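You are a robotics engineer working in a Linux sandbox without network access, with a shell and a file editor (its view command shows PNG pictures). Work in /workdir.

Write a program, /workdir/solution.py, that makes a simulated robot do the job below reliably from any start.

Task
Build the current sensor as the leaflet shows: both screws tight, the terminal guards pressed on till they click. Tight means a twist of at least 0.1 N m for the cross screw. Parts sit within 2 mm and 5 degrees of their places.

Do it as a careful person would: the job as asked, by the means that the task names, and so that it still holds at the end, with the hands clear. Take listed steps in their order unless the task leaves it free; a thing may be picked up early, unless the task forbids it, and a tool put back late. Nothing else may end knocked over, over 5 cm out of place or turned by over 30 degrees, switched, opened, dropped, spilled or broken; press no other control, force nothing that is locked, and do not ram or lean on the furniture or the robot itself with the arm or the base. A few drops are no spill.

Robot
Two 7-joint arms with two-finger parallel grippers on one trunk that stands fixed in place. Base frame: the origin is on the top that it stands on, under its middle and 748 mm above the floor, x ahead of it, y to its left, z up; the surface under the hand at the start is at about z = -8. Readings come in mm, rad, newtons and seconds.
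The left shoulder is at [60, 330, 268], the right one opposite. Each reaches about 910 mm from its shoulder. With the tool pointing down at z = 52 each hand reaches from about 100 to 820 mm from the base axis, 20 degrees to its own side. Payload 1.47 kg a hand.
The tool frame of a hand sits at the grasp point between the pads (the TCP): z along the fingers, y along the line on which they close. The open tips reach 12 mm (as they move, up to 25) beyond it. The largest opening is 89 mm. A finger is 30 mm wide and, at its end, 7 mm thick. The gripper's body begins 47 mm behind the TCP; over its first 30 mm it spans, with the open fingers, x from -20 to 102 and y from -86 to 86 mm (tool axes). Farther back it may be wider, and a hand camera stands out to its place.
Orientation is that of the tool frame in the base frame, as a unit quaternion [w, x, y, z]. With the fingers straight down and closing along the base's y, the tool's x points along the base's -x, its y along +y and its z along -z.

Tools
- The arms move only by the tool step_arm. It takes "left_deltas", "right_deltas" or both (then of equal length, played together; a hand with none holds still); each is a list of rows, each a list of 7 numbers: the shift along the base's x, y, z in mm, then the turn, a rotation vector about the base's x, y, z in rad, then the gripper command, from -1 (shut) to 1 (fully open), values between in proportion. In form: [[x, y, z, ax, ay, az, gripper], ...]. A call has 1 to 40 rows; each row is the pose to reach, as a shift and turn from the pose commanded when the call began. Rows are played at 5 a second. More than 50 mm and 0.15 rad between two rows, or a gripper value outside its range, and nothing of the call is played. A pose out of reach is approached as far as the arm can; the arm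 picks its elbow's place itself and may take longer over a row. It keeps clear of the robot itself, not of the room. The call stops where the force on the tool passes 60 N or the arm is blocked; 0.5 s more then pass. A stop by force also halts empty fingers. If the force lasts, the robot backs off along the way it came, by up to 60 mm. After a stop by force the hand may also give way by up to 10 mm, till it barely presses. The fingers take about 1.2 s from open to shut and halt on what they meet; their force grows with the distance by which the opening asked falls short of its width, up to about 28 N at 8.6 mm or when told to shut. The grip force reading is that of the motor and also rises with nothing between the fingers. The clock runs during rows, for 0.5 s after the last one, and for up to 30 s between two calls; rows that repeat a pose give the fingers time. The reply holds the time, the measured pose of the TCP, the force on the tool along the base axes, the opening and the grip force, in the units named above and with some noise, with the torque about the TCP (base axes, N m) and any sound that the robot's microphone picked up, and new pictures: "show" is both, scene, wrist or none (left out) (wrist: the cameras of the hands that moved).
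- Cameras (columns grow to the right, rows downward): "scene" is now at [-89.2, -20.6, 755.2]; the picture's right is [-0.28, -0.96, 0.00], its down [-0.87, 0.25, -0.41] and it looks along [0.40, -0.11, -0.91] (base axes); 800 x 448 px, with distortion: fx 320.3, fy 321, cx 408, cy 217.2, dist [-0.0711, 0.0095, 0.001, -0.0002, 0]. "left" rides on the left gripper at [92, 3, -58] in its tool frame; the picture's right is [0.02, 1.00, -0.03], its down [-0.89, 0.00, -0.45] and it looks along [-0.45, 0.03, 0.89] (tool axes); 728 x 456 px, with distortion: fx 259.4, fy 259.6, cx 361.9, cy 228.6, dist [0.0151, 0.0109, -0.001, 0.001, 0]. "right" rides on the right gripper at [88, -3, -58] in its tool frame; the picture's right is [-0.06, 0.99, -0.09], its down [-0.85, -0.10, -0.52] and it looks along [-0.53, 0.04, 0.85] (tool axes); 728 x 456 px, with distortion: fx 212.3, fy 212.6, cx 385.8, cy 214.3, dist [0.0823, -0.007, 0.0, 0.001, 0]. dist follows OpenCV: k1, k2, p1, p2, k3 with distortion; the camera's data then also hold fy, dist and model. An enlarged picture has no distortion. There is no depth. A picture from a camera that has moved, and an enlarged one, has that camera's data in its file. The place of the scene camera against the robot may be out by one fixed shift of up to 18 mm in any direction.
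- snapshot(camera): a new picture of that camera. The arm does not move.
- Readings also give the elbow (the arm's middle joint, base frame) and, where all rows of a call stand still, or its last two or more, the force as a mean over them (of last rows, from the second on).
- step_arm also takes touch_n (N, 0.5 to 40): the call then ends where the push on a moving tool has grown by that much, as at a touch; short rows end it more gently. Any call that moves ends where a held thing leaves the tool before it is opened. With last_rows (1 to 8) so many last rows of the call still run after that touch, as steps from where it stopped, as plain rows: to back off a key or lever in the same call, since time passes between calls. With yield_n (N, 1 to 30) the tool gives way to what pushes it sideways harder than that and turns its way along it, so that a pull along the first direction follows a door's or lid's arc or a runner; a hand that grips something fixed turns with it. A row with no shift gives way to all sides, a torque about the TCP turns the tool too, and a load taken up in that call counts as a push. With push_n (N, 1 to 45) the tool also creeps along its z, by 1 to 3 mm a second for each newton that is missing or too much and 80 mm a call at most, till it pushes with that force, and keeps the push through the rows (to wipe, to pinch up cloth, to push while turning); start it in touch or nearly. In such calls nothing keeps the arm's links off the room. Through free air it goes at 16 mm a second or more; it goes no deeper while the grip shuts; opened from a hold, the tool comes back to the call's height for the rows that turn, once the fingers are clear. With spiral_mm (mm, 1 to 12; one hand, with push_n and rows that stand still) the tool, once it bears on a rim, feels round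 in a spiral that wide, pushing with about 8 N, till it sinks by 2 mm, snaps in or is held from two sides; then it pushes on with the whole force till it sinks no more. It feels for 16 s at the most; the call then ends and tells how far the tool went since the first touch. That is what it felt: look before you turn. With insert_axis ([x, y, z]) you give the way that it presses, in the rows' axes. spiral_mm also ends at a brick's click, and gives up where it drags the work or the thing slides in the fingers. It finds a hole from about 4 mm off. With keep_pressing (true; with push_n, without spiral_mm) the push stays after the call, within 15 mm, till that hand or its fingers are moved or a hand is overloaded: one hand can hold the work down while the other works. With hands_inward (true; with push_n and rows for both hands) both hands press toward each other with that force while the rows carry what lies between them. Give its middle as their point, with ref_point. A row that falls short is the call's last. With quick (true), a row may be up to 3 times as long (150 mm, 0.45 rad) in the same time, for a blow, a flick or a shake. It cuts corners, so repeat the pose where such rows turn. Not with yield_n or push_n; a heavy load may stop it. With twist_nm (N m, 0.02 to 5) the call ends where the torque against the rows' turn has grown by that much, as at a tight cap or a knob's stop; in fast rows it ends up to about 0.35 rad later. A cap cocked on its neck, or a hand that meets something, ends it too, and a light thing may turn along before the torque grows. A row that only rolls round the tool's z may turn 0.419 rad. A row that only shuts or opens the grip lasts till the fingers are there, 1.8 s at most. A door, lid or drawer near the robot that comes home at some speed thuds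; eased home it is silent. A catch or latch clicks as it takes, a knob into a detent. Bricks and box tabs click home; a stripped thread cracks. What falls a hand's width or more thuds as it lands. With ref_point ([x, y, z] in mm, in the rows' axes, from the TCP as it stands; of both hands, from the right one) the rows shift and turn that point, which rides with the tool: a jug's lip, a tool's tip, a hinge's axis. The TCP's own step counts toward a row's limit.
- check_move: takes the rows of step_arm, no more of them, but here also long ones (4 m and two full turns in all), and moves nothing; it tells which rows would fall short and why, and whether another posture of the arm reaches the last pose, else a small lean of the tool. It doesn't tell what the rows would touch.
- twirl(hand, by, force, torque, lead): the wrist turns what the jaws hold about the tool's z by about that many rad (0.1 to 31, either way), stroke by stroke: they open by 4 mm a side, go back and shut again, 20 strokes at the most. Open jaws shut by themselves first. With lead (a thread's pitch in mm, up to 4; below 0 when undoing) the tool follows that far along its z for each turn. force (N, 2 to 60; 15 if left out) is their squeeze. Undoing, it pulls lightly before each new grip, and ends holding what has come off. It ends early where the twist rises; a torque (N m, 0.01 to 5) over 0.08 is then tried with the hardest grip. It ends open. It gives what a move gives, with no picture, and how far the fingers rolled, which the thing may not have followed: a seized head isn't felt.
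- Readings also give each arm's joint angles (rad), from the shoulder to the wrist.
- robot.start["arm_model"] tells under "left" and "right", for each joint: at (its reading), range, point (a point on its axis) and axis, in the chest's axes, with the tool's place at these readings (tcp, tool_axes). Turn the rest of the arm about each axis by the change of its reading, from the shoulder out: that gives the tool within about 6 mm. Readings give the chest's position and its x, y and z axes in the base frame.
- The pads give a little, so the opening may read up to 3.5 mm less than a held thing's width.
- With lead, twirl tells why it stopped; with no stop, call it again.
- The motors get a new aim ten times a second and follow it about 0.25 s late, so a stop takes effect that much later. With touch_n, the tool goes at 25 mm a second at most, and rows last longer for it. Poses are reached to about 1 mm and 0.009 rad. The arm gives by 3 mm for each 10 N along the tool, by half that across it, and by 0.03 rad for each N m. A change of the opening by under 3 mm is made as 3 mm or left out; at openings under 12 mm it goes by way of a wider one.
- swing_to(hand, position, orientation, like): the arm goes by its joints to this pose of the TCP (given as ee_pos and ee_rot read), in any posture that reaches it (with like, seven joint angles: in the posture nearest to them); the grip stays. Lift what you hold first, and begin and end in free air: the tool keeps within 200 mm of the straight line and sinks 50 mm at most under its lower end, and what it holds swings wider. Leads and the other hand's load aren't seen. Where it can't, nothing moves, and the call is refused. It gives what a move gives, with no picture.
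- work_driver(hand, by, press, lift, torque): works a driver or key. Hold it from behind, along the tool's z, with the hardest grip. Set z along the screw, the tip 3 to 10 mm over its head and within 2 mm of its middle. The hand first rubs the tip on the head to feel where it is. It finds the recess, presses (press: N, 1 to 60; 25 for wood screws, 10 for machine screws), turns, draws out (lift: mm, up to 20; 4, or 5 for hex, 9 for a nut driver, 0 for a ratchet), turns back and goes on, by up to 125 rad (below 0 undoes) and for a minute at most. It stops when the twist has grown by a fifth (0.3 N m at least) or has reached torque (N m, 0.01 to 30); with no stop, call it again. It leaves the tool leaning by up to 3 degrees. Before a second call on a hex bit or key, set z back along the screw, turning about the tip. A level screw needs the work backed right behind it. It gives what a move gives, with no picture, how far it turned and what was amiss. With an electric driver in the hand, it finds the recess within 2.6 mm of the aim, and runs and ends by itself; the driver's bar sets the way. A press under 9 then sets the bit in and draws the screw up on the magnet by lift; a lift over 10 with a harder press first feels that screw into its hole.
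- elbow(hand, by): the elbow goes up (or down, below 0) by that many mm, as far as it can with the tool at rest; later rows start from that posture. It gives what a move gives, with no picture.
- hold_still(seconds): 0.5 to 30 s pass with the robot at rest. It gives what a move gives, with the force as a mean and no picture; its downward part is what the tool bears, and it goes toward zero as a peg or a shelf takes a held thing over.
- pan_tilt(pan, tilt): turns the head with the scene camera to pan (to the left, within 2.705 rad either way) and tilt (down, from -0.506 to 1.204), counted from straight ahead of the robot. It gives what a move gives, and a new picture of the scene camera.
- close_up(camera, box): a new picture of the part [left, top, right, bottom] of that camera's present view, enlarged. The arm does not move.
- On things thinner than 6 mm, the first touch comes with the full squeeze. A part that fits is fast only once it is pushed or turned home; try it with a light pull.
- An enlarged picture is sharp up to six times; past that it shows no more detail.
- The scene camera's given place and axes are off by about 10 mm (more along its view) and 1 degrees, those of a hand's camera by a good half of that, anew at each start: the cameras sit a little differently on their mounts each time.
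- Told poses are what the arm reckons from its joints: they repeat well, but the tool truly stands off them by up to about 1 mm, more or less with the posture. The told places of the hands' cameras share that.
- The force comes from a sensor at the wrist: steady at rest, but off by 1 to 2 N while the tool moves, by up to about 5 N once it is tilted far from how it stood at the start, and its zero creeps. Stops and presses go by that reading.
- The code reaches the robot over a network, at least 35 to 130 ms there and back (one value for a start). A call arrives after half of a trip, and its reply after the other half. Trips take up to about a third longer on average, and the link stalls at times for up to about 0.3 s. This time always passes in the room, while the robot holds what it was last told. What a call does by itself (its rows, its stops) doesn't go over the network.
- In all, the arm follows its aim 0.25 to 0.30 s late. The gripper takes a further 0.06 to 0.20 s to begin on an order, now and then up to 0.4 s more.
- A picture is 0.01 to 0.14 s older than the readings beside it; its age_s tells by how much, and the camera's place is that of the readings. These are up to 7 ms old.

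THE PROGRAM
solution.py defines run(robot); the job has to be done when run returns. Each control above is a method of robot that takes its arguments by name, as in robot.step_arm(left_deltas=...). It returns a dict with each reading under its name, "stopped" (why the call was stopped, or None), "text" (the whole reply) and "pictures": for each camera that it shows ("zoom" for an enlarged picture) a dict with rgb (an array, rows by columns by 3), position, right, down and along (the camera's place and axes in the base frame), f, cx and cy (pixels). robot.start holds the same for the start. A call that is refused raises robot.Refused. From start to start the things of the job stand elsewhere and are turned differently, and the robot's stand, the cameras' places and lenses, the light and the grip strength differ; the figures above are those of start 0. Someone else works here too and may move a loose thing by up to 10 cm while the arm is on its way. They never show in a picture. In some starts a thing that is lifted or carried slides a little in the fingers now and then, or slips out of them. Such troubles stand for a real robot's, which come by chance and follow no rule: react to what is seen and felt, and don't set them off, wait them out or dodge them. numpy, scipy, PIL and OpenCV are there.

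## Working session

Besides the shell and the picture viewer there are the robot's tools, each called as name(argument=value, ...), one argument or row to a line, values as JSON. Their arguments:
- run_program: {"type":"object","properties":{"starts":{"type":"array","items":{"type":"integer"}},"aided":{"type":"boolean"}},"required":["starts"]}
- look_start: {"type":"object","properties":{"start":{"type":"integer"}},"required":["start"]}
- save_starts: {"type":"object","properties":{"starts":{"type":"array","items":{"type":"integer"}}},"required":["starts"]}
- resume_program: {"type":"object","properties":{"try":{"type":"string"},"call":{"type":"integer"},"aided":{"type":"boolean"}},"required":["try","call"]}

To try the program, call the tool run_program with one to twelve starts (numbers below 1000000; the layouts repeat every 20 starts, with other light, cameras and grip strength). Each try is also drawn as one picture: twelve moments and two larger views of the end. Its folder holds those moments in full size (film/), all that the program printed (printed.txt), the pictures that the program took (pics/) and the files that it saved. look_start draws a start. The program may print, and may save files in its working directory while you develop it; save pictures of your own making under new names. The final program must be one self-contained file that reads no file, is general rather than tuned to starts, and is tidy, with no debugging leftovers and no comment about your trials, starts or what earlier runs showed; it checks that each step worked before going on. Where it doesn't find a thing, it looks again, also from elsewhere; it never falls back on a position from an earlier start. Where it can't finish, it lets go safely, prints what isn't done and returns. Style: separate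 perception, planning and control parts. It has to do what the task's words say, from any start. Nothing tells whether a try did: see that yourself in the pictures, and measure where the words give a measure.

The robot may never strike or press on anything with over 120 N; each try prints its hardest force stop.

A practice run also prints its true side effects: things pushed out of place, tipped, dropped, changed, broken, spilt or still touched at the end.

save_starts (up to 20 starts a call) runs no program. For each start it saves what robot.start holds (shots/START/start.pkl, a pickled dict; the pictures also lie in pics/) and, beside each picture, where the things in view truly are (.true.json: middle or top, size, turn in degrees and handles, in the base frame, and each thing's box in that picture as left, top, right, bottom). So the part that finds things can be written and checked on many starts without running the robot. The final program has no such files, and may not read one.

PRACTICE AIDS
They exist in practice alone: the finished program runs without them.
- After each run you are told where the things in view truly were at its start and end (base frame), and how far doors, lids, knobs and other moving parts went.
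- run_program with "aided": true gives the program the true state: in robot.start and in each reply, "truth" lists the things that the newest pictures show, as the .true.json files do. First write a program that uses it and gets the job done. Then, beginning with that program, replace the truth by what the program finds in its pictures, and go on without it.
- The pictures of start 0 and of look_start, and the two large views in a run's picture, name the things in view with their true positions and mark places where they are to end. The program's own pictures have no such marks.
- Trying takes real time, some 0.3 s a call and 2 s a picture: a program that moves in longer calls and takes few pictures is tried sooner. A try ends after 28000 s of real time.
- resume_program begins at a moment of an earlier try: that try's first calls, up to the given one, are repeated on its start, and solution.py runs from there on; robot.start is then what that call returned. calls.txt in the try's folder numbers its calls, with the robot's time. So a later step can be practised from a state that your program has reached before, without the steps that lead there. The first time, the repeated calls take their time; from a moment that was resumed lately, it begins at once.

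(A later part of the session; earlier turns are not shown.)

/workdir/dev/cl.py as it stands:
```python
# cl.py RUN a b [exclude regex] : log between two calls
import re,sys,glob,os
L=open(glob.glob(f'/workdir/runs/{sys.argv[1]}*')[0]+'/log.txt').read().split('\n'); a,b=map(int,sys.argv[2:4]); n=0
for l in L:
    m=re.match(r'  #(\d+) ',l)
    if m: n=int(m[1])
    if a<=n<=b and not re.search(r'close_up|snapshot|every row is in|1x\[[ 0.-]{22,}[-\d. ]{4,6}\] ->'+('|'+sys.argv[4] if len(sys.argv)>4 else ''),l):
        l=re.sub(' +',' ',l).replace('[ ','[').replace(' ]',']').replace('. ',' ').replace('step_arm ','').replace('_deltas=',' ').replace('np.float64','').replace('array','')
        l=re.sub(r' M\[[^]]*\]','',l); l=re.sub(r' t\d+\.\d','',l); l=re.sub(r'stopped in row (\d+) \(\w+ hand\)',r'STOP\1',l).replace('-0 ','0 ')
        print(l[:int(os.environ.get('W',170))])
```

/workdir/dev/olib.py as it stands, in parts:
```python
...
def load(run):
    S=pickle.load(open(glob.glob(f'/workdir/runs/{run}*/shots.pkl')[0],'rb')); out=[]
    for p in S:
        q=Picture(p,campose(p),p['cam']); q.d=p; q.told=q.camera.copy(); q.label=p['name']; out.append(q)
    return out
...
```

```bash
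cd /workdir; cat src/64_handle.py
```

```text
# ----------------------------------------------------------------------------------------------
# The job: finding, taking and laying down
# ----------------------------------------------------------------------------------------------

def survey(rig, world):
    """Finds the loose things with the scene camera; those that it can't see stay as they were."""
    for arm in sorted(rig.arms, key=lambda a: -a.pose[2, 3]):
        arm.park()
    grid = np.array(box_corners(np.arange(-60, 700, 20), np.arange(-640, 641, 20), [0]))
    view = PlanView(rig.scene.mosaic(grid, 4.5), (-80, -660), (700, 660), world.table + 7, 2.0)
    keep([view.picture], 'survey')  # DEV
    world.backdrop = find_backdrop(view, world)
    found = recognise(view, world, [kind for kind in KINDS if len(world.fitted(kind)) < kind.count])
    world.things = [t for t in world.things if world.on_fixture(t.centre) or not in_sight(view.picture, t.centre)]
    world.take_note(found)
    view.blank(*[thing for thing in found if thing.trust > PLAIN])
    world.backdrop = find_backdrop(view, world)
    world.surveyed = True
    log('survey', *[f'\n   {t.kind.name} {t.trust:.2f} {t.centre.round()} {np.degrees(tilt(t.pose)):.0f}' for t in world.things[2:] if t.seat is None])  # DEV


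def search(rig, world, kind):
    """Looks for a thing with the hands' cameras, from one place after the other."""
    for (x, y), arm in itertools.product(((150, 480), (120, 120), (450, 450), (420, 130)), rig.arms):
        middle = np.array([x, y * arm.planner.side, world.table])
        try:
            arm.other.park()
            arm.grip(FULL_GAP)
            arm.travel(arm.view(middle, 0.0, 0.4 if x < 300 else 0.0, 360))
        except Unreachable:
            continue
        arm.rest(1)
        grid = middle + box_corners(*[np.arange(-180, 181, 20)] * 2, [0])
        view = PlanView(arm.camera.mosaic(grid, 4.0), middle[:2] - 200, middle[:2] + 200, world.table + 7, 2.0)
        keep([view.picture], 'search')  # DEV
        view.blank(*[t for t in world.things if t.trust > SURE])
        found = recognise(view, world, [kind])
        log('search', middle, [(t.centre.round(), round(t.trust, 2)) for t in found])  # DEV
        world.take_note([t for t in found if t.trust > 0.45])
        if world.loose(kind):
            return


def search_sensor(rig, world, kind, poses):
    """Looks for a thing that may have fallen on the sensor, round one of these poses after the other."""
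    for T in poses:
        thing = Thing(kind, world.shape(kind), T)
        thing.pose = shifted(T, (world.base.centre - thing.centre) * EZ)
        seen = look_closely(hover(rig, thing), thing, world, 40) > 0.62
        if seen and all(norm(thing.centre - t.centre) > 4 for t in world.fitted(kind)):
            world.take_note([thing])
            return


def locate(rig, world, kind):
    """The loose things of a kind; if none is known, they are looked for."""
    if not world.surveyed:
        survey(rig, world)
    while world.strays:
        stray = world.strays.pop()
        if sum(t.kind is stray.kind and t.trust > SURE for t in world.things) < stray.kind.count:
            search_sensor(rig, world, stray.kind, [stray.pose])
    if not world.loose(kind):
        search(rig, world, kind)
    if not world.loose(kind):
        search_sensor(rig, world, kind, [world.base.pose @ pose(place) for place in box_corners((0, -70, 70), (-35, 35), [0])])
    if not world.loose(kind):
        world.surveyed, world.empty_spots = False, []
        raise Trouble(f"no {kind.name} is to be seen")
    return world.loose(kind)


def ruled_out(world, thing, how):
    world.empty_spots.append((thing.kind, thing.centre))
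    return Lost(thing, how)


def hover(rig, thing):
    """Brings a hand's camera over a thing, unless one is there; gives that arm."""
    for arm in rig.arms:
        if norm((arm.pose[:3, 3] - thing.centre)[:2]) < thing.radius + 15 and arm.pose[2, 2] < -0.8:
            return arm
    views = [(planner.effort(T, 0) + rig.random.uniform(0, 1), arm, T) for arm, planner in rig.planners.items()
             for T in (arm.view(thing.centre, yaw, 0.45, 160 + thing.radius) for yaw in np.arange(8) * np.pi / 4)
             if planner.hand_room(T)[0] > 15]
    if not views:
        raise ruled_out(rig.world, thing, "lies where no camera gets near")
    _, arm, T = min(views, key=first)
    arm.other.park()
    arm.travel(T)
    return arm


def pictures_around(arm, thing, margin):
    """Close-ups of a thing from where the hand is and from two places beside that."""
    here, box = arm.pose, apply(thing.pose, thing.shape.box)
    pictures, side = [arm.camera.close_up(box, margin)], unit(here[:3, 1] * (1, 1, 0))
    for way in (side, -side, np.cross(side, EZ), np.cross(EZ, side)):
        planner, poses = arm.planner, blend(arm.pose, shifted(here, 45 * way + 5 * EZ), 46)
        if len(pictures) < 3 and planner.hand_room(poses).min() > 12 and planner.follow(arm.joints, poses) is not None:
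            arm.play(poses)
            arm.rest(1)
            pictures.append(arm.camera.close_up(box, margin))
    return pictures


def measure_base(arm, world):
    picture = arm.camera.close_up(apply(world.base.pose, world.base.shape.box), 6)
    fit = find_base_again(picture, world)
    keep([picture], 'base', tool=arm.pose, prior=world.base.pose, fit=fit.pose)  # DEV
    log('base', round(fit.support, 2), difference(world.base.pose, fit.pose)[0], round(1e3 * difference(world.base.pose, fit.pose)[1][2]))  # DEV
    if fit.support > 0.4:
        world.move_base(pose(fit.pose[:3, 3], rot(heading(fit.pose) * EZ)))


def look_closely(arm, thing, world, reach=15):
    """Measures a resting thing and its neighbours; gives the share of its edges that the pictures confirm."""
    arm.rest(1)
    if world.on_fixture(thing.centre):
        measure_base(arm, world)
    neighbours = world.near(thing.centre, thing.radius + 45, [thing, world.fixture, world.base, *world.fitted()])
    wide = arm.camera.close_up(apply(thing.pose, thing.shape.box), 55) if neighbours else None
    for other in neighbours:
        if share_in_view(wide, other) > 0.4:
            fit = find_again(wide, other, 7)
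            log('neighbour', other.kind.name, round(fit.support, 2), difference(other.pose, fit.pose)[0])  # DEV
            if fit.support > 0.45:
                other.pose = settled(other.kind, other.shape, unrolled(other.kind, fit.pose), world.table, wide.eye)
    pictures = pictures_around(arm, thing, reach + 5)
    fit = find_resting(pictures, thing, world, reach)
    log('look', thing.kind.name, round(fit.support, 2), fit.pose[:3, 3], difference(thing.pose, fit.pose)[0], round(np.degrees(tilt(fit.pose))), 'views', len(pictures))  # DEV
    keep(pictures, 'look', fit=fit.pose, kind=thing.kind.name, prior=thing.pose, reach=reach, world=world_state(world))  # DEV
    if fit.support > 0.45:
        thing.pose, thing.trust, thing.measured = fit.pose, fit.support, True
    return fit.support


def make_sure_of(arm, thing, world):
    if look_closely(arm, thing, world) <= 0.45:
        raise ruled_out(world, thing, "is not where it seemed to be")


def creep(arm, target, heights, direction=EZ, touch=5.0):
    """Nears the target in stages, making up for the arm's lag at each; tells whether it met something."""
    return any(arm.move(shifted(target, height * direction), touch_n=touch) for height in heights)


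def seize(plan, world, planning):
    """Gets hold of a thing; gives the plan as it stands after a close look, or None if there is none then."""
    arm, thing = plan.arm, plan.thing
    arm.grip(plan.opening)
    arm.travel(backed(plan.tool, min(standoff(world, plan.tool, plan.opening, thing), 50 + thing.radius)), plan.way)
    make_sure_of(arm, thing, world)
    plan = None if burdens(world, thing) else planning({arm: arm.planner}, world, thing)
    if plan is None:
        return None
    log('plan', arm.side, round(plan.cost, 1), 'hold', plan.hold.tool[:3, 3], plan.hold.tool[:3, 2], 'open', round(plan.opening - plan.hold.width), 'to', plan.place[:3, 3], plan.place[2, :3], len(plan.way))  # DEV
    arm.grip(plan.opening)
    arm.travel(backed(plan.tool, 35), plan.way)
    arm.rest(1)
    picture = arm.camera.close_up(apply(thing.pose, thing.shape.box), 6)
    fit = fit_pose([picture], *thing.screen, (1, 1, 0, 0, 0, 0.02), 1.5, screens_round(world, thing))
    keep([picture], 'near', fit=fit.pose, kind=thing.kind.name)  # DEV
    log('check', round(fit.support, 2), difference(thing.pose, fit.pose)[0])  # DEV
    if fit.support < 0.6 * thing.trust:
        raise Lost(thing, "has been moved")
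    thing.pose = fit.pose
    world.homes.setdefault(thing.kind, thing.pose)
    grasp(plan)
    return plan


def take(plan, world, planning):
    """Picks a thing up; gives the plan that was followed, or None if the hand is empty after all."""
    arm = plan.arm
    arm.other.park()
    plan = seize(plan, world, planning)
    if plan is None:
        return None
    hangers = [(thing, inverse(plan.thing.pose) @ thing.pose) for thing in wedged_onto(world, plan.thing)]
    arm.move(backed(arm.pose, LIFT), 10)
    return pull_off(arm, *hangers[0], world) if hangers else plan


def draw_steadily(arm, direction, length=90.0, pull=16.0):
    """Moves the hand in a direction, only as fast as what it holds gives way to a moderate pull."""
    start, idle = arm.pose, arm.read("ft_force")
    for _ in range(120):
        if (arm.pose - start)[:3, 3] @ direction > length:
            return
        if (idle - arm.read("ft_force")) @ direction > pull:
            arm.rig.call("hold_still", seconds=30)
        else:
            arm.shift(3 * direction)
    arm.release(18)
    arm.move(backed(arm.pose, 60))
    raise Trouble("two parts do not come apart")


def pull_off(holder, thing, T, world):
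    """Draws a thing that sticks in the holder's load at pose T off it with the other hand, and lays both down."""
    puller, load, world.surveyed = holder.other, holder.load, False
    shape, load.shape = load.shape, load.shape.joined(thing.shape, T)
    try:
        holder.travel(presenting_pose(holder.planner, apply(holder.load_pose, T[:3, 3])))
    finally:
        load.shape, load.pose = shape, holder.pose @ holder.load_pose
    thing.pose = load.pose @ T
    plan = plan_moving({puller: puller.planner}, world, thing)
    if plan and seize(plan, world, plan_moving):
        draw_steadily(puller, unit((puller.pose - holder.pose)[:3, 3] * (1, 1, 0)))
        lay_down(puller, world)
    lay_down(holder, world)


def grasp(plan):
    """Brings the open fingers round the thing and shuts them."""
    arm, thing = plan.arm, plan.thing
    creep(arm, plan.tool, (16, 6, 2, 0), -plan.tool[:3, 2])
    log('at grasp', difference(arm.pose, plan.tool)[0])  # DEV
    if norm(difference(arm.pose, plan.tool)[0]) < 2.5:
        arm.grip(0)
    if not max(plan.hold.width - 3.5, 1.5) < arm.gap < plan.hold.width + 2.5:
        arm.planner.setbacks.append((3, plan.tool))
        arm.grip(plan.opening)
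        arm.move(backed(arm.pose, 40))
        raise Lost(thing, "did not come between the fingers")
    arm.load, arm.hold, arm.load_pose = thing, plan.hold, squeezed(inverse(arm.pose) @ thing.pose, plan.hold)


def squeezed(T, hold):
    """The pose in the tool frame that a thing takes when the pads have centred it and turned it square."""
    grip = T @ hold.tool
    square = rot(np.cross(grip[:3, 1], EY)) @ grip[:3, :3]
    return pose(grip[:3, 3] * (1, 0, 1), square) @ inverse(hold.tool)


def measure_load(arm, cameras=()):
    """Finds how the load sits between the fingers now; gives the share of its edges that the pictures confirm."""
    arm.rest(1)
    thing = arm.load
    thing.pose = arm.pose @ arm.load_pose
    pictures = [camera.close_up(apply(thing.pose, thing.shape.box), 8) for camera in (arm.camera, *cameras)]
    fit = find_in_hand(pictures, thing, arm.pose)
    keep(pictures, 'held', tool=arm.pose, prior=thing.pose, fit=fit.pose, kind=thing.kind.name)  # DEV
    log('held', round(fit.support, 2), difference(arm.load_pose, inverse(arm.pose) @ fit.pose)[0], (1e3 * difference(arm.load_pose, inverse(arm.pose) @ fit.pose)[1]).round(), 'at', (inverse(arm.pose) @ fit.pose)[:3, 3])  # DEV
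    if fit.support > 0.4:
        thing.pose, arm.load_pose = fit.pose, inverse(arm.pose) @ fit.pose
    return fit.support


def set_down(arm, tool):
    """Lowers the load toward this tool pose till it bears on something, and lets go."""
    creep(arm, tool, (14, 4, -4), touch=3.0)
    log('laid down', arm.load.kind.name, tool[:3, 3], difference(arm.pose, tool)[0])  # DEV
    thing = arm.load
    arm.release(10)
    arm.move(shifted(backed(arm.pose, 35), 10 * EZ), 15)
    thing.pose = levelled(thing.kind, thing.shape, thing.pose, arm.world.table)


def lay_down(arm, world, place=None):
    """Lays the load on the table, at the given pose or else on a free patch."""
    arm.other.park()
    arm.load.pose = arm.pose @ arm.load_pose
    places = [T for _, T in sorted(free_places(world, arm.load, arm.hold), key=first)]
    tools = [T @ arm.hold.tool for T in [place, *places] if T is not None]
    tools = [T for T in tools if arm.planner.effort(T, LIFT) < np.inf]
    if not tools:
        raise Unreachable(f"there is no place for the {arm.load.kind.name}")
    tool = next((T for T in tools if arm.ways(shifted(T, LIFT * EZ), [T])), tools[0])
    arm.travel(shifted(tool, LIFT * EZ), [tool])
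    set_down(arm, tool)


def push(plan, world):
    """Pushes a thing to the plan's place with the shut fingers."""
    arm, end = plan.arm, plan.place @ plan.hold.tool
    log('push', plan.thing.kind.name, plan.tool[:3, 3], end[:3, 3], plan.tool[:3, 0])  # DEV
    arm.other.park()
    arm.grip(0)
    arm.travel(backed(plan.tool, 50), [plan.tool, end])
    world.surveyed = plan.thing.measured = False
    arm.planner.setbacks.append((3, plan.tool))
    if not creep(arm, plan.tool, (16, 4, 0), touch=3.0) and not arm.move(end, 5, touch_n=8):
        plan.thing.pose = plan.place
    arm.shift(50 * EZ, 12)


def make_way(rig, world, things):
    """Lays one of the things, or a part that lies on or next to it, on a free patch; failing that, pushes it out."""
    on_top = [t for thing in things for t in burdens(world, thing)]
    doubtful = [thing for thing in on_top if not thing.measured]
    for thing in [] if doubtful else on_top + things + parts_round(world, things):
        plan = None if burdens(world, thing) else plan_moving(rig.planners, world, thing)
        log('make way', thing.kind and thing.kind.name, thing.centre, plan and plan.cost)  # DEV
        if plan:
            if plan := take(plan, world, plan_moving):
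                lay_down(plan.arm, world, plan.place)
            return
    thing = (doubtful + things)[0]
    if thing.measured and (plan := plan_pushing(rig.planners, world, thing)):
        push(plan, world)
    else:
        make_sure_of(hover(rig, thing), thing, world)


def fetch(rig, world, kind, planning):
    """Takes a thing of this kind in hand, first one that lies on the sensor; gives the plan that was followed."""
    for _ in range(8):
        things = locate(rig, world, kind)
        things = [t for t in things if world.on_fixture(t.centre)] or things
        plans = [planning(rig.planners, world, thing) for thing in things if not burdens(world, thing)]
        log('plans', [p and (p.arm.side, round(float(p.cost), 1), p.thing.centre.round().tolist()) for p in plans], 'cpu', round(time.process_time()))  # DEV
        plan = cheapest(p for p in plans if p and p.thing.trust > SURE) or cheapest(plans)
        if plan is None:
            make_way(rig, world, things)
        elif plan := take(plan, world, planning):
            return plan
    raise ruled_out(world, things[0], "lies where no hand gets at it")
```

```bash
cd /workdir; grep -n "^tip\|TROUBLE\|=====" runs/042_start152/log.txt | cut -c1-200 | sed -n 1,140p
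```

```text
57:===== core call 52 real 157
118:TROUBLE Lost('the core has been moved') ['fit_part', 'fetch', 'take', 'seize'] call 88
119:===== core call 88 real 344
219:===== core call 153 real 577
279:===== core call 198 real 654
366:===== bar call 258 real 818
427:===== bar call 302 real 952
459:TROUBLE Lost('the bar did not come between the fingers') ['fit_part', 'fetch', 'take', 'seize', 'grasp'] call 325
460:===== bar call 325 real 1044
558:===== bar call 391 real 1268
620:===== sensing block call 437 real 1378
683:===== sensing block call 483 real 1468
740:===== sensing block call 525 real 1566
811:===== board call 577 real 1693
870:===== hood call 620 real 1820
922:===== screw call 659 real 1910
1003:===== screw call 723 real 2555
1116:===== tighten call 812 real 3236
1178:tip 0.65 [ -0.51   4.95 156.39] screw 0.69 0.1 way [ -4.08  -4.03 -29.56]
1183:tip 0.61 [ -1.77   4.18 171.29] screw 0.58 -0.7 way [-1.49  0.05 -0.08]
1188:tip 0.65 [ -0.41   3.74 156.45] screw 0.66 0.8 way [  0.58   0.12 -16.82]
1193:tip 0.63 [ -0.63   2.67 156.54] screw 0.61 -1.4 way [  0.57  -1.11 -13.76]
1203:tip 0.64 [ -0.91   0.63 147.79] screw 0.69 -0.0 way [ -1.09   3.87 -22.43]
1208:tip 0.56 [ -0.9    1.01 135.26] screw 0.66 0.4 way [  0.27   4.58 -33.99]
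1213:tip 0.61 [ -0.85   0.23 136.71] screw 0.64 0.2 way [  1.22   5.54 -30.78]
1218:tip 0.6 [ -0.79   0.86 133.94] screw 0.61 0.1 way [  0.68   4.87 -33.25]
1227:tip 0.54 [ -3.08   0.01 129.41] screw 0.59 0.5 way [  0.32   5.08 -36.5 ]
1232:tip 0.6 [ -2.96  -0.12 132.59] screw 0.69 -0.3 way [  0.48   3.97 -34.02]
1237:tip 0.59 [ -3.35  -0.21 131.58] screw 0.61 0.2 way [  0.22   4.7  -34.53]
1242:tip 0.58 [ -3.45  -0.35 131.82] screw 0.65 0.6 way [  0.53   5.56 -33.88]
1251:tip 0.6 [  9.63  -0.88 132.25] screw 0.56 -0.5 way [  6.58  13.05 -37.98]
1256:tip 0.61 [ 11.41  -1.32 129.54] screw 0.59 0.8 way [  7.79  14.22 -39.41]
1261:tip 0.56 [ 16.22  -2.27 119.82] screw 0.6 0.3 way [ 10.37  17.27 -49.67]
1266:tip 0.54 [ 15.2   -1.93 109.78] screw 0.64 0.8 way [ 10.54  16.76 -58.93]
1276:tip 0.5 [  3.8    0.39 104.49] screw 0.65 0.3 way [  0.54   6.51 -72.07]
1281:tip 0.51 [  2.6    1.4  112.96] screw 0.66 -0.2 way [ -0.56   3.51 -57.02]
1286:tip 0.47 [11.78 -5.03 97.84] screw 0.76 -0.5 way [  4.99  12.64 -72.55]
1291:tip 0.48 [  2.77   1.16 107.68] screw 0.67 0.1 way [ -0.02   4.58 -61.62]
1301:tip 0.49 [  3.53   0.46 102.59] screw 0.69 0.1 way [  0.8    5.45 -67.66]
1306:tip 0.52 [  3.02   0.78 108.93] screw 0.7 0.4 way [  0.64   5.5  -60.04]
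1311:tip 0.47 [11.54 -5.28 94.37] screw 0.7 -0.0 way [  5.6   13.65 -75.16]
1316:tip 0.47 [  2.59   0.85 107.98] screw 0.71 -0.6 way [ -0.9    3.77 -61.95]
1326:tip 0.48 [ 4.13 -0.27 95.94] screw 0.7 0.1 way [  0.58   5.88 -74.31]
1331:tip 0.49 [  3.53   0.36 110.05] screw 0.71 0.2 way [  0.92   5.97 -58.96]
1336:tip 0.51 [ 4.28 -0.2  96.22] screw 0.7 0.3 way [  1.04   6.52 -72.76]
1341:tip 0.54 [  3.87   0.3  113.9 ] screw 0.72 0.3 way [  0.99   6.07 -55.09]
1351:tip 0.5 [ 2.74 -0.15 98.61] screw 0.68 0.0 way [ -1.06   5.34 -71.47]
1356:tip 0.51 [  3.27   0.3  109.93] screw 0.74 -0.5 way [ -0.84   4.57 -60.03]
1361:tip 0.52 [  3.9    0.21 105.19] screw 0.76 -0.5 way [ -0.37   4.82 -64.78]
1366:tip 0.55 [  3.76   0.12 109.35] screw 0.73 -0.3 way [ -0.42   5.13 -60.49]
1376:tip 0.49 [ 3.89 -0.3  97.14] screw 0.68 0.0 way [  1.06   5.64 -73.13]
1381:tip 0.53 [  3.52   0.3  113.7 ] screw 0.73 -0.6 way [  0.35   4.5  -56.57]
1386:tip 0.49 [  4.62  -0.4  100.65] screw 0.73 -0.5 way [  1.1    5.72 -69.53]
1391:tip 0.51 [  3.36   0.05 109.13] screw 0.72 -0.6 way [  0.36   4.77 -61.1 ]
1401:tip 0.5 [ 4.6  -0.58 95.88] screw 0.68 0.4 way [  3.81   7.08 -74.31]
1406:tip 0.49 [  4.34  -0.05 110.39] screw 0.66 0.1 way [  3.01   7.32 -55.26]
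1411:tip 0.45 [12.99 -6.43 96.58] screw 0.7 0.1 way [  8.08  16.26 -69.32]
1416:tip 0.47 [  4.62  -0.05 109.39] screw 0.71 0.2 way [  3.15   7.16 -56.46]
1426:tip 0.48 [13.56 -6.85 94.51] screw 0.69 0.2 way [ 10.06  16.66 -73.19]
1431:tip 0.48 [  4.65  -0.14 109.93] screw 0.63 0.1 way [  4.73   6.9  -55.65]
1436:tip 0.44 [ 3.67 -0.65 95.38] screw 0.6 0.2 way [  3.46   6.95 -70.13]
1441:tip 0.48 [  4.88  -0.28 110.32] screw 0.6 0.3 way [  4.94   7.63 -55.15]
1451:tip 0.45 [12.04 -4.33 95.18] screw 0.59 0.1 way [ 11.01  13.76 -71.51]
1456:tip 0.49 [  5.33  -0.17 109.79] screw 0.61 0.2 way [  6.43   6.94 -55.73]
1461:tip 0.42 [14.5  -6.73 96.31] screw 0.6 0.2 way [ 11.85  16.4  -69.51]
1466:tip 0.47 [  5.34   0.1  109.67] screw 0.61 0.3 way [  6.4    6.64 -55.71]
1476:tip 0.46 [10.96 -4.84 95.51] screw 0.58 0.3 way [ 11.21  13.68 -70.93]
1481:tip 0.46 [  5.94  -0.37 109.71] screw 0.57 0.2 way [  8.38   7.44 -55.89]
1486:tip 0.51 [  5.89  -0.71 102.02] screw 0.58 0.2 way [  8.35   7.28 -63.55]
1491:tip 0.54 [  6.84  -1.15 109.89] screw 0.58 0.3 way [  9.06   8.25 -55.71]
1501:tip 0.52 [  6.03  -0.28 101.32] screw 0.59 0.4 way [ 10.24   7.59 -65.21]
1506:tip 0.53 [  7.35  -1.13 109.83] screw 0.56 0.3 way [ 10.38   8.42 -55.74]
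1511:tip 0.5 [ 6.74 -0.76 97.78] screw 0.57 0.4 way [ 10.02   7.6  -67.67]
1516:tip 0.51 [  7.42  -1.06 110.33] screw 0.58 -1.0 way [  9.65   8.91 -56.47]
1526:tip 0.52 [  7.85  -0.9  104.92] screw 0.61 0.2 way [ 12.44   9.55 -61.26]
1531:tip 0.52 [  7.81  -1.42 109.52] screw 0.58 0.2 way [ 11.7    9.03 -55.93]
1536:tip 0.51 [  7.72  -1.17 105.24] screw 0.59 0.3 way [ 11.86   8.78 -60.21]
1541:tip 0.53 [  8.11  -1.3  109.92] screw 0.56 0.4 way [ 12.2    9.22 -55.33]
1551:tip 0.48 [  6.7   -0.06 105.48] screw 0.61 0.2 way [ 11.97   7.77 -60.54]
1556:tip 0.47 [  7.43  -0.29 113.2 ] screw 0.63 0.3 way [ 12.48   8.85 -52.09]
1561:tip 0.49 [ 6.87 -0.26 99.48] screw 0.63 0.4 way [ 12.06   8.05 -65.71]
1566:tip 0.44 [  7.63  -0.9  111.  ] screw 0.59 0.3 way [ 12.76   9.39 -54.26]
1576:tip 0.46 [ 7.23 -0.24 99.69] screw 0.6 0.1 way [ 13.85   7.9  -66.56]
1581:tip 0.49 [  8.8   -1.34 110.25] screw 0.59 0.4 way [ 14.65   9.15 -55.3 ]
1586:tip 0.47 [ 8.09 -1.08 98.49] screw 0.64 0.2 way [ 13.7    8.28 -67.26]
1591:tip 0.48 [  8.67  -1.11 112.58] screw 0.61 0.2 way [ 14.52   9.12 -53.2 ]
1601:tip 0.5 [  8.21  -0.32 109.94] screw 0.6 0.2 way [ 15.95   8.94 -56.55]
1606:tip 0.48 [ 7.4  -0.3  95.62] screw 0.61 0.4 way [ 14.56   7.83 -69.62]
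1611:tip 0.5 [  9.7   -1.34 110.44] screw 0.59 -0.2 way [ 15.91   9.4  -55.49]
1616:tip 0.47 [ 8.79 -1.31 98.57] screw 0.6 0.1 way [ 15.13   9.05 -67.  ]
1626:tip 0.51 [  8.78  -0.73 109.57] screw 0.61 0.1 way [ 16.81   9.3  -56.63]
1631:tip 0.47 [ 8.65 -1.36 97.04] screw 0.56 1.3 way [ 16.6   10.54 -67.38]
1636:tip 0.5 [  8.33  -0.56 110.82] screw 0.62 0.1 way [ 15.98   8.79 -54.74]
1641:tip 0.46 [ 8.65 -1.27 98.47] screw 0.62 0.2 way [ 16.02   9.25 -67.01]
1651:tip 0.49 [  8.58  -0.35 111.43] screw 0.59 0.2 way [ 18.37  10.04 -54.82]
1656:tip 0.46 [ 7.94 -0.14 99.44] screw 0.62 0.3 way [ 16.59   8.9  -65.81]
1661:tip 0.52 [  9.07  -0.43 110.17] screw 0.61 0.1 way [ 17.63   9.55 -55.29]
1666:tip 0.45 [15.33 -5.4  94.55] screw 0.6 0.3 way [ 21.25  16.1  -71.15]
1676:tip 0.48 [  8.86  -0.08 110.91] screw 0.64 0.3 way [ 19.57   9.92 -55.07]
1681:tip 0.44 [ 7.73 -1.17 97.39] screw 0.61 0.4 way [ 16.9    9.27 -67.69]
1686:tip 0.49 [  8.72  -0.58 111.  ] screw 0.58 0.3 way [ 18.28   9.32 -54.13]
1691:tip 0.46 [ 7.3  -1.13 96.15] screw 0.59 -0.4 way [ 15.92   7.38 -69.66]
1701:tip 0.53 [  9.99  -0.62 111.58] screw 0.59 0.5 way [ 20.84  10.36 -55.06]
1706:tip 0.45 [ 8.29 -0.09 98.41] screw 0.61 -0.2 way [ 17.56   7.37 -67.31]
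1711:tip 0.48 [  8.67  -0.14 110.48] screw 0.62 0.1 way [ 18.69   9.1  -54.85]
1716:tip 0.46 [  8.25  -0.26 106.5 ] screw 0.64 0.1 way [ 18.21   8.81 -58.75]
1726:tip 0.49 [  8.75  -0.51 108.77] screw 0.62 0.3 way [ 20.3    9.84 -57.03]
1731:tip 0.47 [  8.81  -0.54 107.97] screw 0.64 0.3 way [ 19.77   9.22 -57.16]
1736:tip 0.51 [  9.07  -0.61 110.11] screw 0.63 0.3 way [ 20.19   9.44 -55.02]
1741:tip 0.44 [  8.2   -0.39 103.78] screw 0.61 0.6 way [ 19.74   8.9  -60.99]
1751:tip 0.48 [  9.4   -0.89 108.94] screw 0.63 0.5 way [ 21.75  10.31 -56.17]
1756:tip 0.46 [  9.09  -0.44 105.59] screw 0.66 0.3 way [ 20.74   9.46 -59.24]
1761:tip 0.51 [  9.88  -0.45 110.21] screw 0.68 0.2 way [ 21.24   9.65 -54.75]
1766:tip 0.49 [ 10.26  -0.36 106.25] screw 0.66 0.3 way [ 21.5    9.52 -58.66]
1771:TROUBLE Trouble('a screw does not get tight') ['tighten_screws', 'drive'] call 1360
1795:TROUBLE Lost('the screwdriver did not come between the fingers') ['free_hands', 'hand_over', 'grasp'] call 1380
1815:TROUBLE Lost('the screwdriver did not come between the fingers') ['free_hands', 'hand_over', 'grasp'] call 1396
1835:TROUBLE Lost('the screwdriver did not come between the fingers') ['free_hands', 'hand_over', 'grasp'] call 1412
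1855:TROUBLE Lost('the screwdriver did not come between the fingers') ['free_hands', 'hand_over', 'grasp'] call 1428
1875:TROUBLE Lost('the screwdriver did not come between the fingers') ['free_hands', 'hand_over', 'grasp'] call 1444
1895:TROUBLE Lost('the screwdriver did not come between the fingers') ['free_hands', 'hand_over', 'grasp'] call 1460
1915:TROUBLE Lost('the screwdriver did not come between the fingers') ['free_hands', 'hand_over', 'grasp'] call 1476
1935:TROUBLE Lost('the screwdriver did not come between the fingers') ['free_hands', 'hand_over', 'grasp'] call 1492
1955:TROUBLE Lost('the screwdriver did not come between the fingers') ['free_hands', 'hand_over', 'grasp'] call 1508
1975:TROUBLE Lost('the screwdriver did not come between the fingers') ['free_hands', 'hand_over', 'grasp'] call 1524
1995:TROUBLE Lost('the screwdriver did not come between the fingers') ['free_hands', 'hand_over', 'grasp'] call 1540
2015:TROUBLE Lost('the screwdriver did not come between the fingers') ['free_hands', 'hand_over', 'grasp'] call 1556
2035:TROUBLE Lost('the screwdriver did not come between the fingers') ['free_hands', 'hand_over', 'grasp'] call 1572
2055:TROUBLE Lost('the screwdriver did not come between the fingers') ['free_hands', 'hand_over', 'grasp'] call 1588
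2075:TROUBLE Lost('the screwdriver did not come between the fingers') ['free_hands', 'hand_over', 'grasp'] call 1604
2095:TROUBLE Lost('the screwdriver did not come between the fingers') ['free_hands', 'hand_over', 'grasp'] call 1620
2115:TROUBLE Lost('the screwdriver did not come between the fingers') ['free_hands', 'hand_over', 'grasp'] call 1636
2135:TROUBLE Lost('the screwdriver did not come between the fingers') ['free_hands', 'hand_over', 'grasp'] call 1652
2155:TROUBLE Lost('the screwdriver did not come between the fingers') ['free_hands', 'hand_over', 'grasp'] call 1668
2175:TROUBLE Lost('the screwdriver did not come between the fingers') ['free_hands', 'hand_over', 'grasp'] call 1684
2195:TROUBLE Lost('the screwdriver did not come between the fingers') ['free_hands', 'hand_over', 'grasp'] call 1700
2216:TROUBLE Lost('the screwdriver did not come between the fingers') ['free_hands', 'hand_over', 'grasp'] call 1717
2236:TROUBLE Lost('the screwdriver did not come between the fingers') ['free_hands', 'hand_over', 'grasp'] call 1733
2256:TROUBLE Lost('the screwdriver did not come between the fingers') ['free_hands', 'hand_over', 'grasp'] call 1749
2276:TROUBLE Lost('the screwdriver did not come between the fingers') ['free_hands', 'hand_over', 'grasp'] call 1765
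```

```bash
cd /workdir; W=200 python3 dev/cl.py 042_start152 835 890 | head -120; grep -n "def find_tip" -A32 src/28_track.py
```

```text
 #835 left 25x[-152 -83 159 0.26 1.5 2.5 -1.] -> [342.8, 6.1, 219.5] F[0.2, 1.8, -0.4] g25.7 
 #836 right 2x[0 0 0 0 0 0 0.04] -> [309.5, -409.8, 320.1] F[-0.6, 0.6, -0.3] g46.5 
 #838 right 11x[5 328 37 0.5 -0.08 -0.29 0.04] -> [313.9, -81.6, 356.5] F[-0.5, 0.3, -0.1] g46.5 
slid? 0.6345454752501556 0.7686200318150878
held 0.63 [0.19 -0.29 0.37] [0 -8 -1.] at [14.03 -0.29 15.97]
 #842 right 3x[13 38 -73 0 0 0 0.04] touch_n=5.0 -> [327.8, -43.7, 284.0] F[-0.3, 0.6, 0.0] g46.5 
 #843 right 1x[1 4 -9 0 0 0 0.04] touch_n=5.0 -> [328.3, -39.4, 274.4] F[-0.5, 0.4, -0.3] g46.5 
 #844 right 1x[1 2 -3 0 0 0 0.04] touch_n=5.0 -> [329.7, -37.2, 271.9] F[-0.5, 0.6, -0.1] g46.5 
 #845 right 1x[0 0 -2 0 0 0 0.04] touch_n=5.0 -> [329.7, -37.7, 269.7] F[-0.2, 0.6, 0.2] g46.5 
at grasp [-0.17 0.82 -0.19]
 #846 right 2x[0 0 0 0 0 0 -1.] -> [329.8, -38.1, 269.9] F[-0.8, -0.5, 0.4] g28.5 
 #847 left 2x[0 0 0 0 0 0 -0.01] -> [343.1, 6.1, 219.8] F[0.3, 1.9, 0.9] g43.7 
 #848 left 4x[26 84 48 0 0 0 -0.01] -> [368.7, 90.5, 267.9] F[0.0, 1.7, 0.5] g43.7 
 #849 swing_to hand=left position=[310 410 320.] like=[0.92 -1.13 -0.65 2.35 -0.6 1.79 0.46] -> [310.0, 410.5, 320.5] F[0.7, -1.2, 0.6] g43.7 [0.85 -1.09 -0.64 2.35 -0.56 1.75 0.4] 
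 #851 right 23x[45 202 -13 -0.31 -0.63 2.73 -1.] -> [375.0, 164.1, 256.7] F[-0.8, 0.5, -0.2] g27.9 
base 0.79 [1.53 -1.17 0.41] 2
 #854 left 2x[0 0 0 0 0 0 1.] -> [309.9, 410.1, 320.4] F[0.6, -1.2, 0.5] g88.3 
 #855 swing_to hand=left position=[361.18 458.63 86.95] like=[0.68 -0.07 -0.79 2.58 -0.69 0.97 0.3] -> [361.1, 458.4, 86.9] F[0.5, -3.8, 1.4] g88.3 [0.65 -0.07 -0.76 2.58 -0.69 0.97 0.29] 
 #856 swing_to hand=left position=[429.05 242 152.69] like=[0.69 0.01 -0.67 2.27 0.42 1.19 0.73] -> [429.6, 241.7, 152.4] F[-0.5, -0.6, -0.1] g88.3 [0.68 0.01 -0.66 2.27 0.41 1.19 0.74] 
 #858 left 1x[-1 0 0 0 0 0 1.] -> [428.0, 241.8, 152.8] F[-0.4, -0.6, 0.0] g88.3 
 #859 right 1x[1 -1 -15 0 0 0 -1.] touch_n=3.0 -> [375.5, 162.7, 241.0] F[-0.5, 0.7, -0.3] g27.9 
 #860 right 1x[1 1 -5 0 0 0 -1.] touch_n=3.0 -> [376.5, 164.1, 236.9] F[-0.5, 0.5, 0.0] g27.9 
tip 0.65 [-0.51 4.95 156.39] screw 0.69 0.1 way [-4.08 -4.03 -29.56]
 #864 right 1x[-4 -4 -25 0 0 0 -1.] touch_n=3 -> [374.5, 161.9, 221.5] F[-1.3, 0.8, -0.2] g27.9 STOP1: TOUCH
tip 0.61 [-1.77 4.18 171.29] screw 0.58 -0.7 way [-1.49 0.05 -0.08]
 #868 right 1x[-1 0 4 0 0 0 -1.] touch_n=3 -> [373.3, 161.6, 225.1] F[-0.6, 0.6, -0.2] g27.9 
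tip 0.65 [-0.41 3.74 156.45] screw 0.66 0.8 way [0.58 0.12 -16.82]
 #872 right 1x[1 0 -12 0 0 0 -1.] touch_n=3 -> [373.5, 162.4, 219.7] F[-0.8, 0.6, 0.3] g27.6 STOP1: TOUCH
tip 0.63 [-0.63 2.67 156.54] screw 0.61 -1.4 way [0.57 -1.11 -13.76]
 #876 right 1x[1 -1 -9 0 0 0 -1.] touch_n=3 -> [373.6, 161.9, 219.7] F[-0.7, 1.5, -0.6] g27.6 STOP1: TOUCH
 #877 right 1x[0 0 -12 0 0 0 -1.] touch_n=3 -> [373.8, 162.1, 219.7] F[-0.8, 0.9, -0.1] g27.6 STOP1: TOUCH
 #878 right 36x[3 5 0 0 0 -2.52 -1.] push_n=10 twist_nm=0.22 -> [378.3, 166.0, 218.2] F[-1.4, -1.7, 9.2] g27.6 
 #879 right 3x[0 0 28 0 0 0 -1.] -> [376.6, 166.6, 239.8] F[-0.5, 1.0, -0.3] g27.6 
 #880 right 18x[-1 -3 -14 0 0.02 2.52 -1.] touch_n=3.0 -> [375.8, 163.9, 225.5] F[-0.3, 0.7, -0.8] g27.6 
 #881 right 1x[0 -1 -6 -0.01 0 0 -1.] touch_n=3.0 -> [375.5, 162.8, 221.0] F[-0.5, 0.2, 1.1] g27.6 
tip 0.64 [-0.91 0.63 147.79] screw 0.69 -0.0 way [-1.09 3.87 -22.43]
 #885 right 1x[-1 4 -18 0 0 0 -1.] touch_n=3 -> [375.0, 162.4, 219.3] F[-1.0, 0.4, -0.3] g27.6 STOP1: TOUCH
tip 0.56 [-0.9 1.01 135.26] screw 0.66 0.4 way [0.27 4.58 -33.99]
 #889 right 1x[0 5 -29 0 0 0 -1.] touch_n=3 -> [375.1, 163.2, 218.5] F[-0.7, 0.4, -0.3] g27.6 STOP1: TOUCH
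165:def find_tip(pictures, guess, tool, scale):
166-    """Fits the shaft of the held screwdriver, which may have slid or swivelled between the pads."""
167-    return triangulate(pictures, tip_shape().scaled(scale), guess, tool[:3, 3], 22)
```

```bash
cd /workdir; cat src/28_track.py; grep -n "def tip_shape" -A12 src/16_models.py; python3 dev/show.py 042_start152:tip863,tip867,tip871,tip884 2>&1 | tail -3
```

```text
def screens_round(world, thing):
    return [t.screen for t in world.near(thing.centre, thing.radius + 25, [thing])]


def find_again(picture, thing, reach):
    """Looks for a resting thing within reach of its last pose, turned as it was."""
    crop = picture.cropped(apply(thing.pose, thing.shape.box), reach + 6)
    _, T = best_shift(crop, thing.shape, thing.pose, reach, spread=crop.spread(thing.centre, 1.3))
    _, T = swivelled(crop, thing.shape, T, 1.5 / thing.radius, 2, 0.5)
    lean = 0.04 if tilt(thing.pose) > 0.03 or len(thing.kind.rests) > 1 else 0.005
    return fit_pose([crop], thing.shape, T, (4, 4, 50 * lean, lean, lean, 0.1), 1.5 if thing.kind.small else 2.5)


def intrusion(thing, T, world):
    """How deep the thing would stick in the table or in other things at this pose."""
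    points = apply(T, np.vstack([thing.shape.points, [corners.mean(0) for corners in thing.shape.corners]]))
    sure = [t for t in world.near(points.mean(0), thing.radius, [thing]) if t.trust > SURE]
    return max(0, world.table - points[:, 2].min(), *(-t.shape.distance(apply(inverse(t.pose), points)).min() for t in sure))


def fit_resting(pictures, thing, T, world):
    """The exact pose of a resting thing near pose T; it lies flat on the table unless the pictures tell otherwise."""
    screens = screens_round(world, thing)
    fit = fit_pose(pictures, thing.shape, T, (3, 3, 3, 0.1, 0.1, 0.1), 1.8, screens)
    flat = flattened(thing.kind, thing.shape, fit.pose, world.table, pictures[0].eye)
    if flat is not None:
        lying = fit_pose(pictures, thing.shape, flat, (3, 3, 0.3, 0, 0, 0.1), 1.1, screens)
        lying.merit += 0.05
        fit = likeliest([fit, lying])
    fit.pose = unrolled(thing.kind, fit.pose)
    fit.merit -= 0.15 * np.clip(intrusion(thing, fit.pose, world) - 1.2, 0, 3)
    return fit


def find_on_table(pictures, thing, world):
    """Finds a thing that lies on the table near its last pose, on whichever face."""
    kind = thing.kind
    fits = [fit_resting(pictures, thing, best_place(pictures, thing.shape, thing.pose, 8, 4)[1], world)]
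    pixel = pictures[0].project(apply(thing.pose, pattern_middle(kind, thing.shape)))
    for rests in (kind.rests, *([rest] for rest in kind.odd_rests)):
        T = best_fit(pictures[0], kind, world, pixel, bearing(thing), rests, screens_round(world, thing), 13).pose
        fits.append(fit_resting(pictures, thing, T, world))
        fits[-1].merit += 0.02 * (rests is kind.rests)
    return likeliest(fits)


def find_anyhow(pictures, thing, world, reach):
    """Finds a thing that lies in any way, also tipped or on other things, within reach of its last place."""
    random, kind, shape = np.random.default_rng(0), thing.kind, thing.shape
    rests, guesses = [*kind.rests, *kind.odd_rests], []
    heights = (8, 45) if world.on_fixture(thing.centre) else (0, 14)
    for _ in range(2000):
        yaw = random.uniform(0, 2 * np.pi) if kind.small else np.pi * random.integers(2) + random.normal(0, reach / 100)
        lean = rot(random.normal(0, random.uniform(0, min(16 / thing.radius, 0.5)), 3) * (1, 1, 0))
        rest = 0, rotvec(lean @ rot(rests[random.integers(len(rests))][1]))
        T = resting_pose(kind, shape, rest, (world.table + random.uniform(*heights)) * EZ, bearing(thing) + yaw)
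        middle = apply(T, shape.bounds.mean(0))
        T = shifted(T, pictures[0].at_height(pictures[0].project(thing.centre), middle[2]) - middle)
        guesses.append(best_shift(pictures[0], shape, T, reach, spread=pictures[0].spread(thing.centre, 2)))

    def rated(T, depth):
        score, T = best_place(pictures, shape, T, 3, depth)
        return score - 0.03 * np.clip(intrusion(thing, T, world) - 1.5, 0, 3), T

    def jolted(T, size):
        return rated(swung(T, apply(T, shape.bounds.mean(0)), T[:3, :3] @ random.normal(0, size / girths)), 5)

    girths = np.sqrt(thing.radius ** 2 - np.ptp(shape.bounds, axis=0) ** 2 / 4)
    guesses = [rated(T, 15) for _, T in [(1, thing.pose), *best_of(guesses, 150)]]
    for count, size in ((40, 2.5), (24, 1.8), (14, 1.2), (8, 0.8)):
        guesses = best_of(guesses, count)
        for _ in range(8):
            guesses = [max(guess, jolted(guess[1], size), key=first) for guess in guesses]
    return likeliest(fit_resting(pictures, thing, T, world) for _, T in guesses)


def find_resting(pictures, thing, world, reach):
    """Finds a resting thing in close pictures from several places."""
    fit = find_on_table(pictures, thing, world)
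    if fit.support < 0.82 or world.on_fixture(thing.centre):
        fit.merit += 0.03
        other = find_anyhow(pictures, thing, world, reach)
        log('anyhow', *[(round(f.support, 2), round(f.merit, 2), f.pose[:3, 3], round(np.degrees(tilt(f.pose)))) for f in (fit, other)])  # DEV
        fit = likeliest([fit, other])
    return fit


def find_in_hand(pictures, thing, tool):
    """The pose of a thing between the pads, where it can slide and swivel."""
    frame = tool @ pose((0, 0, 20))
    spin = 0.1 if thing.kind in (BOARD, SCREW) else 0.01
    snug = (0.1, 0.2, 0.1, 0.003, 0.003, spin) if thing.kind.small else (0.3, 0.3, 0.3, 0.005, 0.01, spin)
    fit = fit_pose(pictures, thing.shape, thing.pose, snug, 1.0, frame=frame)
    if fit.support > 0.72:
        return fit
    spreads, guesses = [p.spread(thing.centre, 1) for p in pictures], []
    downward = unit(tool[2, 1] * tool[:3, 1] - EZ)
    slides = np.vstack([np.outer(np.arange(-1, 13), way) for way in [tool[:3, 2], downward][:1 + (tool[2, 2] > -0.95)]])
    swivels = np.arange(-10, 11) * min(0.05, 2 / thing.radius)
    for slide, swivel, twist in itertools.product(slides, swivels, np.arange(-2, 3) * 0.025 if thing.kind is BOARD else [0]):
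        T = shifted(frame @ turn((0, swivel, twist)) @ inverse(frame) @ thing.pose, slide)
        guesses.append((sum(best_shift(p, thing.shape, T, 0, spread=s)[0] for p, s in zip(pictures, spreads)), T))
    slid = best_supported(fit_pose(pictures, thing.shape, T, (0.5, 0.3, 1, 0.005, 0.05, spin), 1.5, frame=frame)
                          for _, T in best_of(guesses, 4))
    log('slid?', fit.support, slid.support)  # DEV
    return slid if slid.support > np.clip(0.78, fit.support + 0.07, fit.support + 0.2) else fit


def find_base_again(picture, world):
    """The pose of the base, which has some play in the fixture; a hood that sits on it counts with it."""
    base, height = world.base, world.base_home[2, 3]
    shape, screens = base.shape, screens_round(world, base)
    for hood in world.fitted(HOOD):
        if hood.secured:
            shape = shape.joined(hood.shape, pose(hood.seat[:3, 3]))
            screens = [screen for screen in screens if screen[0] is not hood.shape]

    def refined(T):
        fit = fit_pose([picture], shape, T, (2, 2, 0.3, 0.002, 0.002, 0.02), 1.5, screens)
        if abs(fit.pose[2, 3] - height) < 1.3:
            return fit
        return fit_pose([picture], shape, shifted(T, (height - T[2, 3]) * EZ), (2, 2, 0, 0, 0, 0.02), 1.5, screens)

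    fits = [refined(base.pose)]
    if fits[0].support < 0.62:
        spread = picture.spread(base.centre, 1)
        fits.append(refined(max((best_shift(picture, shape, base.pose @ turn(spin * EZ), 10, screens, spread)
                                 for spin in np.linspace(-0.07, 0.07, 11)), key=first)[1]))
    return best_supported(fits)


def triangulate(pictures, shape, guess, anchor, reach, screens=()):
    """Finds a round shape that points at anchor, near a guessed point: in one picture, then along that ray in the other."""
    def pointing(point):
        return pose(point, rot(np.cross(EZ, unit(anchor - point))))

    spreads = [p.spread(guess, 0.6) for p in pictures]
    point = best_shift(pictures[0], shape, pointing(guess), reach, screens, spreads[0])[1][:3, 3]
    ray = unit(point - pictures[0].eye)
    guesses = [pointing(point + ray * (depth + (guess - point) @ ray)) for depth in np.arange(-reach, reach, 0.5)]
    T = max(guesses, key=lambda T: best_shift(pictures[1], shape, T, 0, spread=spreads[1])[0] - 0.01 * norm(T[:3, 3] - guess))
    return fit_pose(pictures, shape, T, (1, 1, 1, 0.02, 0.02, 0), 1.2, screens, pose(T[:3, 3]))


def screw_hole(screw, world):
    return apply(world.base.pose, (*screw.seat[:2, 3], HOOD_TOP * world.scale))


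def find_standing_screw(pictures, screw, world):
    """Fits a screw that stands in its hole; also gives the height of its head over the hood."""
    hole = screw_hole(screw, world)
    fit = best_supported(fit_pose(pictures, screw.shape, pose(hole + height * EZ), (1, 1, 1, 0.02, 0.02, 0), 1.5,
                                  screens_round(world, screw)) for height in range(7))
    return fit, fit.pose[2, 3] - hole[2]


def find_screw(pictures, screw, world, tip):
    """Fits a screw under the screwdriver's tip; also gives the height of its head over the hood."""
    hole, screens = screw_hole(screw, world), [t.screen for t in world.fitted(HOOD)] + [(tip_shape(), tip)]
    fit = best_supported(triangulate(pictures, screw.shape, hole + height * EZ, hole + 1e4 * EZ, 9, screens)
                         for height in (0, 4))
    return fit, fit.pose[2, 3] - hole[2]


def find_tip(pictures, guess, tool, scale):
    """Fits the shaft of the held screwdriver, which may have slid or swivelled between the pads."""
    return triangulate(pictures, tip_shape().scaled(scale), guess, tool[:3, 3], 22)
139:def tip_shape():
140-    """The screwdriver's shaft; the origin lies at its point."""
141-    s = Shape(0.6)
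142-    s.cylinder(0, 0, 0, 3.2, 0.6, 2.45, edges="sb")
143-    s.cylinder(0, 0, 3.2, 13.6, 2.45, edges="st")
144-    s.spacing = 1.5
145-    s.cylinder(0, 0, 13.6, SHAFT - 25, 2.6, edges="s")
146-    return s
147-
148-
149-def rack_shape(half_span, half_length, height):
150-    s = Shape(2.5)
151-    for k in SIGNS:
```

```bash
cd /workdir; cat dev/show.py; grep -n "def keep" -A14 dev/dlib.py; grep -n "def best_shift" -A32 src/20_picture.py; python3 - <<'E'
import pickle
K=pickle.load(open('/workdir/runs/042_start152/kept.pkl','rb'))
print([(d['label'],d['call']) for d in K if d['label']=='tip'][:8] if isinstance(K[0],dict) else K[0][:1])
E
```

```text
# show.py RUN label [indices] | show.py RUN:call RUN:call ... : overlays of kept pictures
exec(open('/workdir/dev/olib.py').read())
def get(name):
    run=glob.glob(f'/workdir/runs/{name}*')[0]; D=pickle.load(open(f'{run}/kept.pkl','rb')); st=sorted(glob.glob(f'{run}/state_*'))
    scale=float(os.environ.get('S',0)) or pickle.load(open(st[0],'rb'))['scale']
    return [dict(d,scale=scale) for d in D]
if ':' in sys.argv[1]:
    D=[]
    for a in sys.argv[1:]:
        name,calls=a.split(':'); A=get(name)
        for c in calls.split(','):
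            lab=c.rstrip('0123456789'); n=int(c[len(lab):]); D.append(min((d for d in A if d['label'].startswith(lab)),key=lambda d:abs(d['n']-n)))
            if D[-1]['label']=='tip': D[-1:]=[d for d in A if d['n']==D[-1]['n']]
else:
    D=[d for d in get(sys.argv[1]) if d['label'] in sys.argv[2].split(',')]
    if len(sys.argv)<4: print([d['n'] for d in D]); sys.exit()
    D=[D[int(i)] for i in sys.argv[3].split(',')]
ims=[]
for d in D:
    p=unpack(d); scale=d['scale']; sh=next((k.shape for k in KINDS if k.name==d.get('kind')),base_shape()).scaled(scale)
    im=draw(p,[(sh,d['fit'])]+[(globals()[n+'_shape']().scaled(scale),T) for n,T in d.get('more',[])] if 'fit' in d and not os.environ.get('RAW') else [],2 if p.size[0]<1000 else 1,float(os.environ.get('G',0.8))); cv2.putText(im,f"{d['label']} #{d['n']}",(8,30),0,1,(0,255,255),2); ims.append(im)
n=len(ims); cols=1 if n==1 else 2 if n<=4 else 3; mont(ims,cols,{1:1000,2:640,3:500}[cols])
30:def keep(pictures,label,**kw):
31-    for p in pictures: KEPT.append(pack(p,label=label,n=SPY[0].n,truth=SPY[0].last.get('truth'),**kw))
32-def world_state(world):
33-    kn=lambda t: t.kind.name if t.kind else None
34-    return dict(more={k:getattr(world,k) for k in ('base_home','surveyed')},homes={k.name:v for k,v in world.homes.items()},table=world.table,scale=world.scale,things=[(kn(t),{k:v for k,v in t.__dict__.items() if k not in('kind','shape')}) for t in world.things])
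35-def save_state(rig,world,name):
36-    st=dict(n=SPY[0].n,backdrop=world.backdrop.__dict__,**world_state(world),
37-      cams=[(c.told,c.error) for c in (rig.scene,*[a.camera for a in rig.arms])],opening=[a.opening for a in rig.arms],start={k:v for k,v in SPY[0].start.items()})
38-    pickle.dump(st,open(f'state_{name}.pkl','wb'))
39-def load_state(robot,path):
40-    st=pickle.load(open(path,'rb')); now=robot.start; robot.start=st['start']; robot.n=st['n']; world=World(); rig=Rig(robot,world)
41-    world.__dict__.update(st.get('more',{})); world.table=st['table']; world.resize(st['scale']); world.backdrop.__dict__.update(st['backdrop'])
42-    for i,(k,d) in enumerate(st['things']):
43-        if i>1: kind=next(x for x in KINDS if x.name==k); world.things.append(Thing(kind,world.shape(kind),None))
44-        world.things[i].__dict__.update(d)
280:def best_shift(picture, shape, T, reach, screens=(), spread=2):
281-    """Slides the shape's edges over the picture: the best score and the pose, at the same height, that gives it."""
282-    n = int(np.ceil(reach * picture.density(T[:3, 3]) / spread))
283-    offsets = spread * np.mgrid[-n:n + 1, -n:n + 1].reshape(2, -1).T
284-    scores = edge_scores(picture, shape, T, offsets, spread, screens)
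285-    pixel = picture.project(T[:3, 3]) + offsets[scores.argmax()] * scores.any()
286-    return float(scores.max()), pose(picture.at_height(pixel, T[2, 3]), T[:3, :3])
287-
288-
289-def best_place(pictures, shape, T, reach, depth):
290-    """Slides a shape across the first picture, then along that ray in the others: the best score and its pose."""
291-    spreads = [p.spread(T[:3, 3], 1.3) for p in pictures]
292-    score, T = best_shift(pictures[0], shape, T, reach, spread=spreads[0])
293-    middle = apply(T, shape.bounds.mean(0))
294-    shifts = np.outer(np.arange(-depth, depth + 1), unit(middle - pictures[0].eye))
295-    scores = np.full(len(shifts), score)
296-    for picture, spread in zip(pictures[1:], spreads[1:]):
297-        scores += edge_scores(picture, shape, T, picture.project(middle + shifts) - picture.project(middle), spread)
298-    return scores.max() / len(pictures), shifted(T, shifts[scores.argmax()])Traceback (most recent call last):
  File "<stdin>", line 3, in <module>
KeyError: 'call'
```

```bash
cd /workdir; python3 dev/show.py 042_start152:tip863,tip867,tip871; python3 -c "
import cv2;im=cv2.imread('/workdir/pics/m.png');print(im.shape)"
```

```text
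(622, 1500, 3)
```

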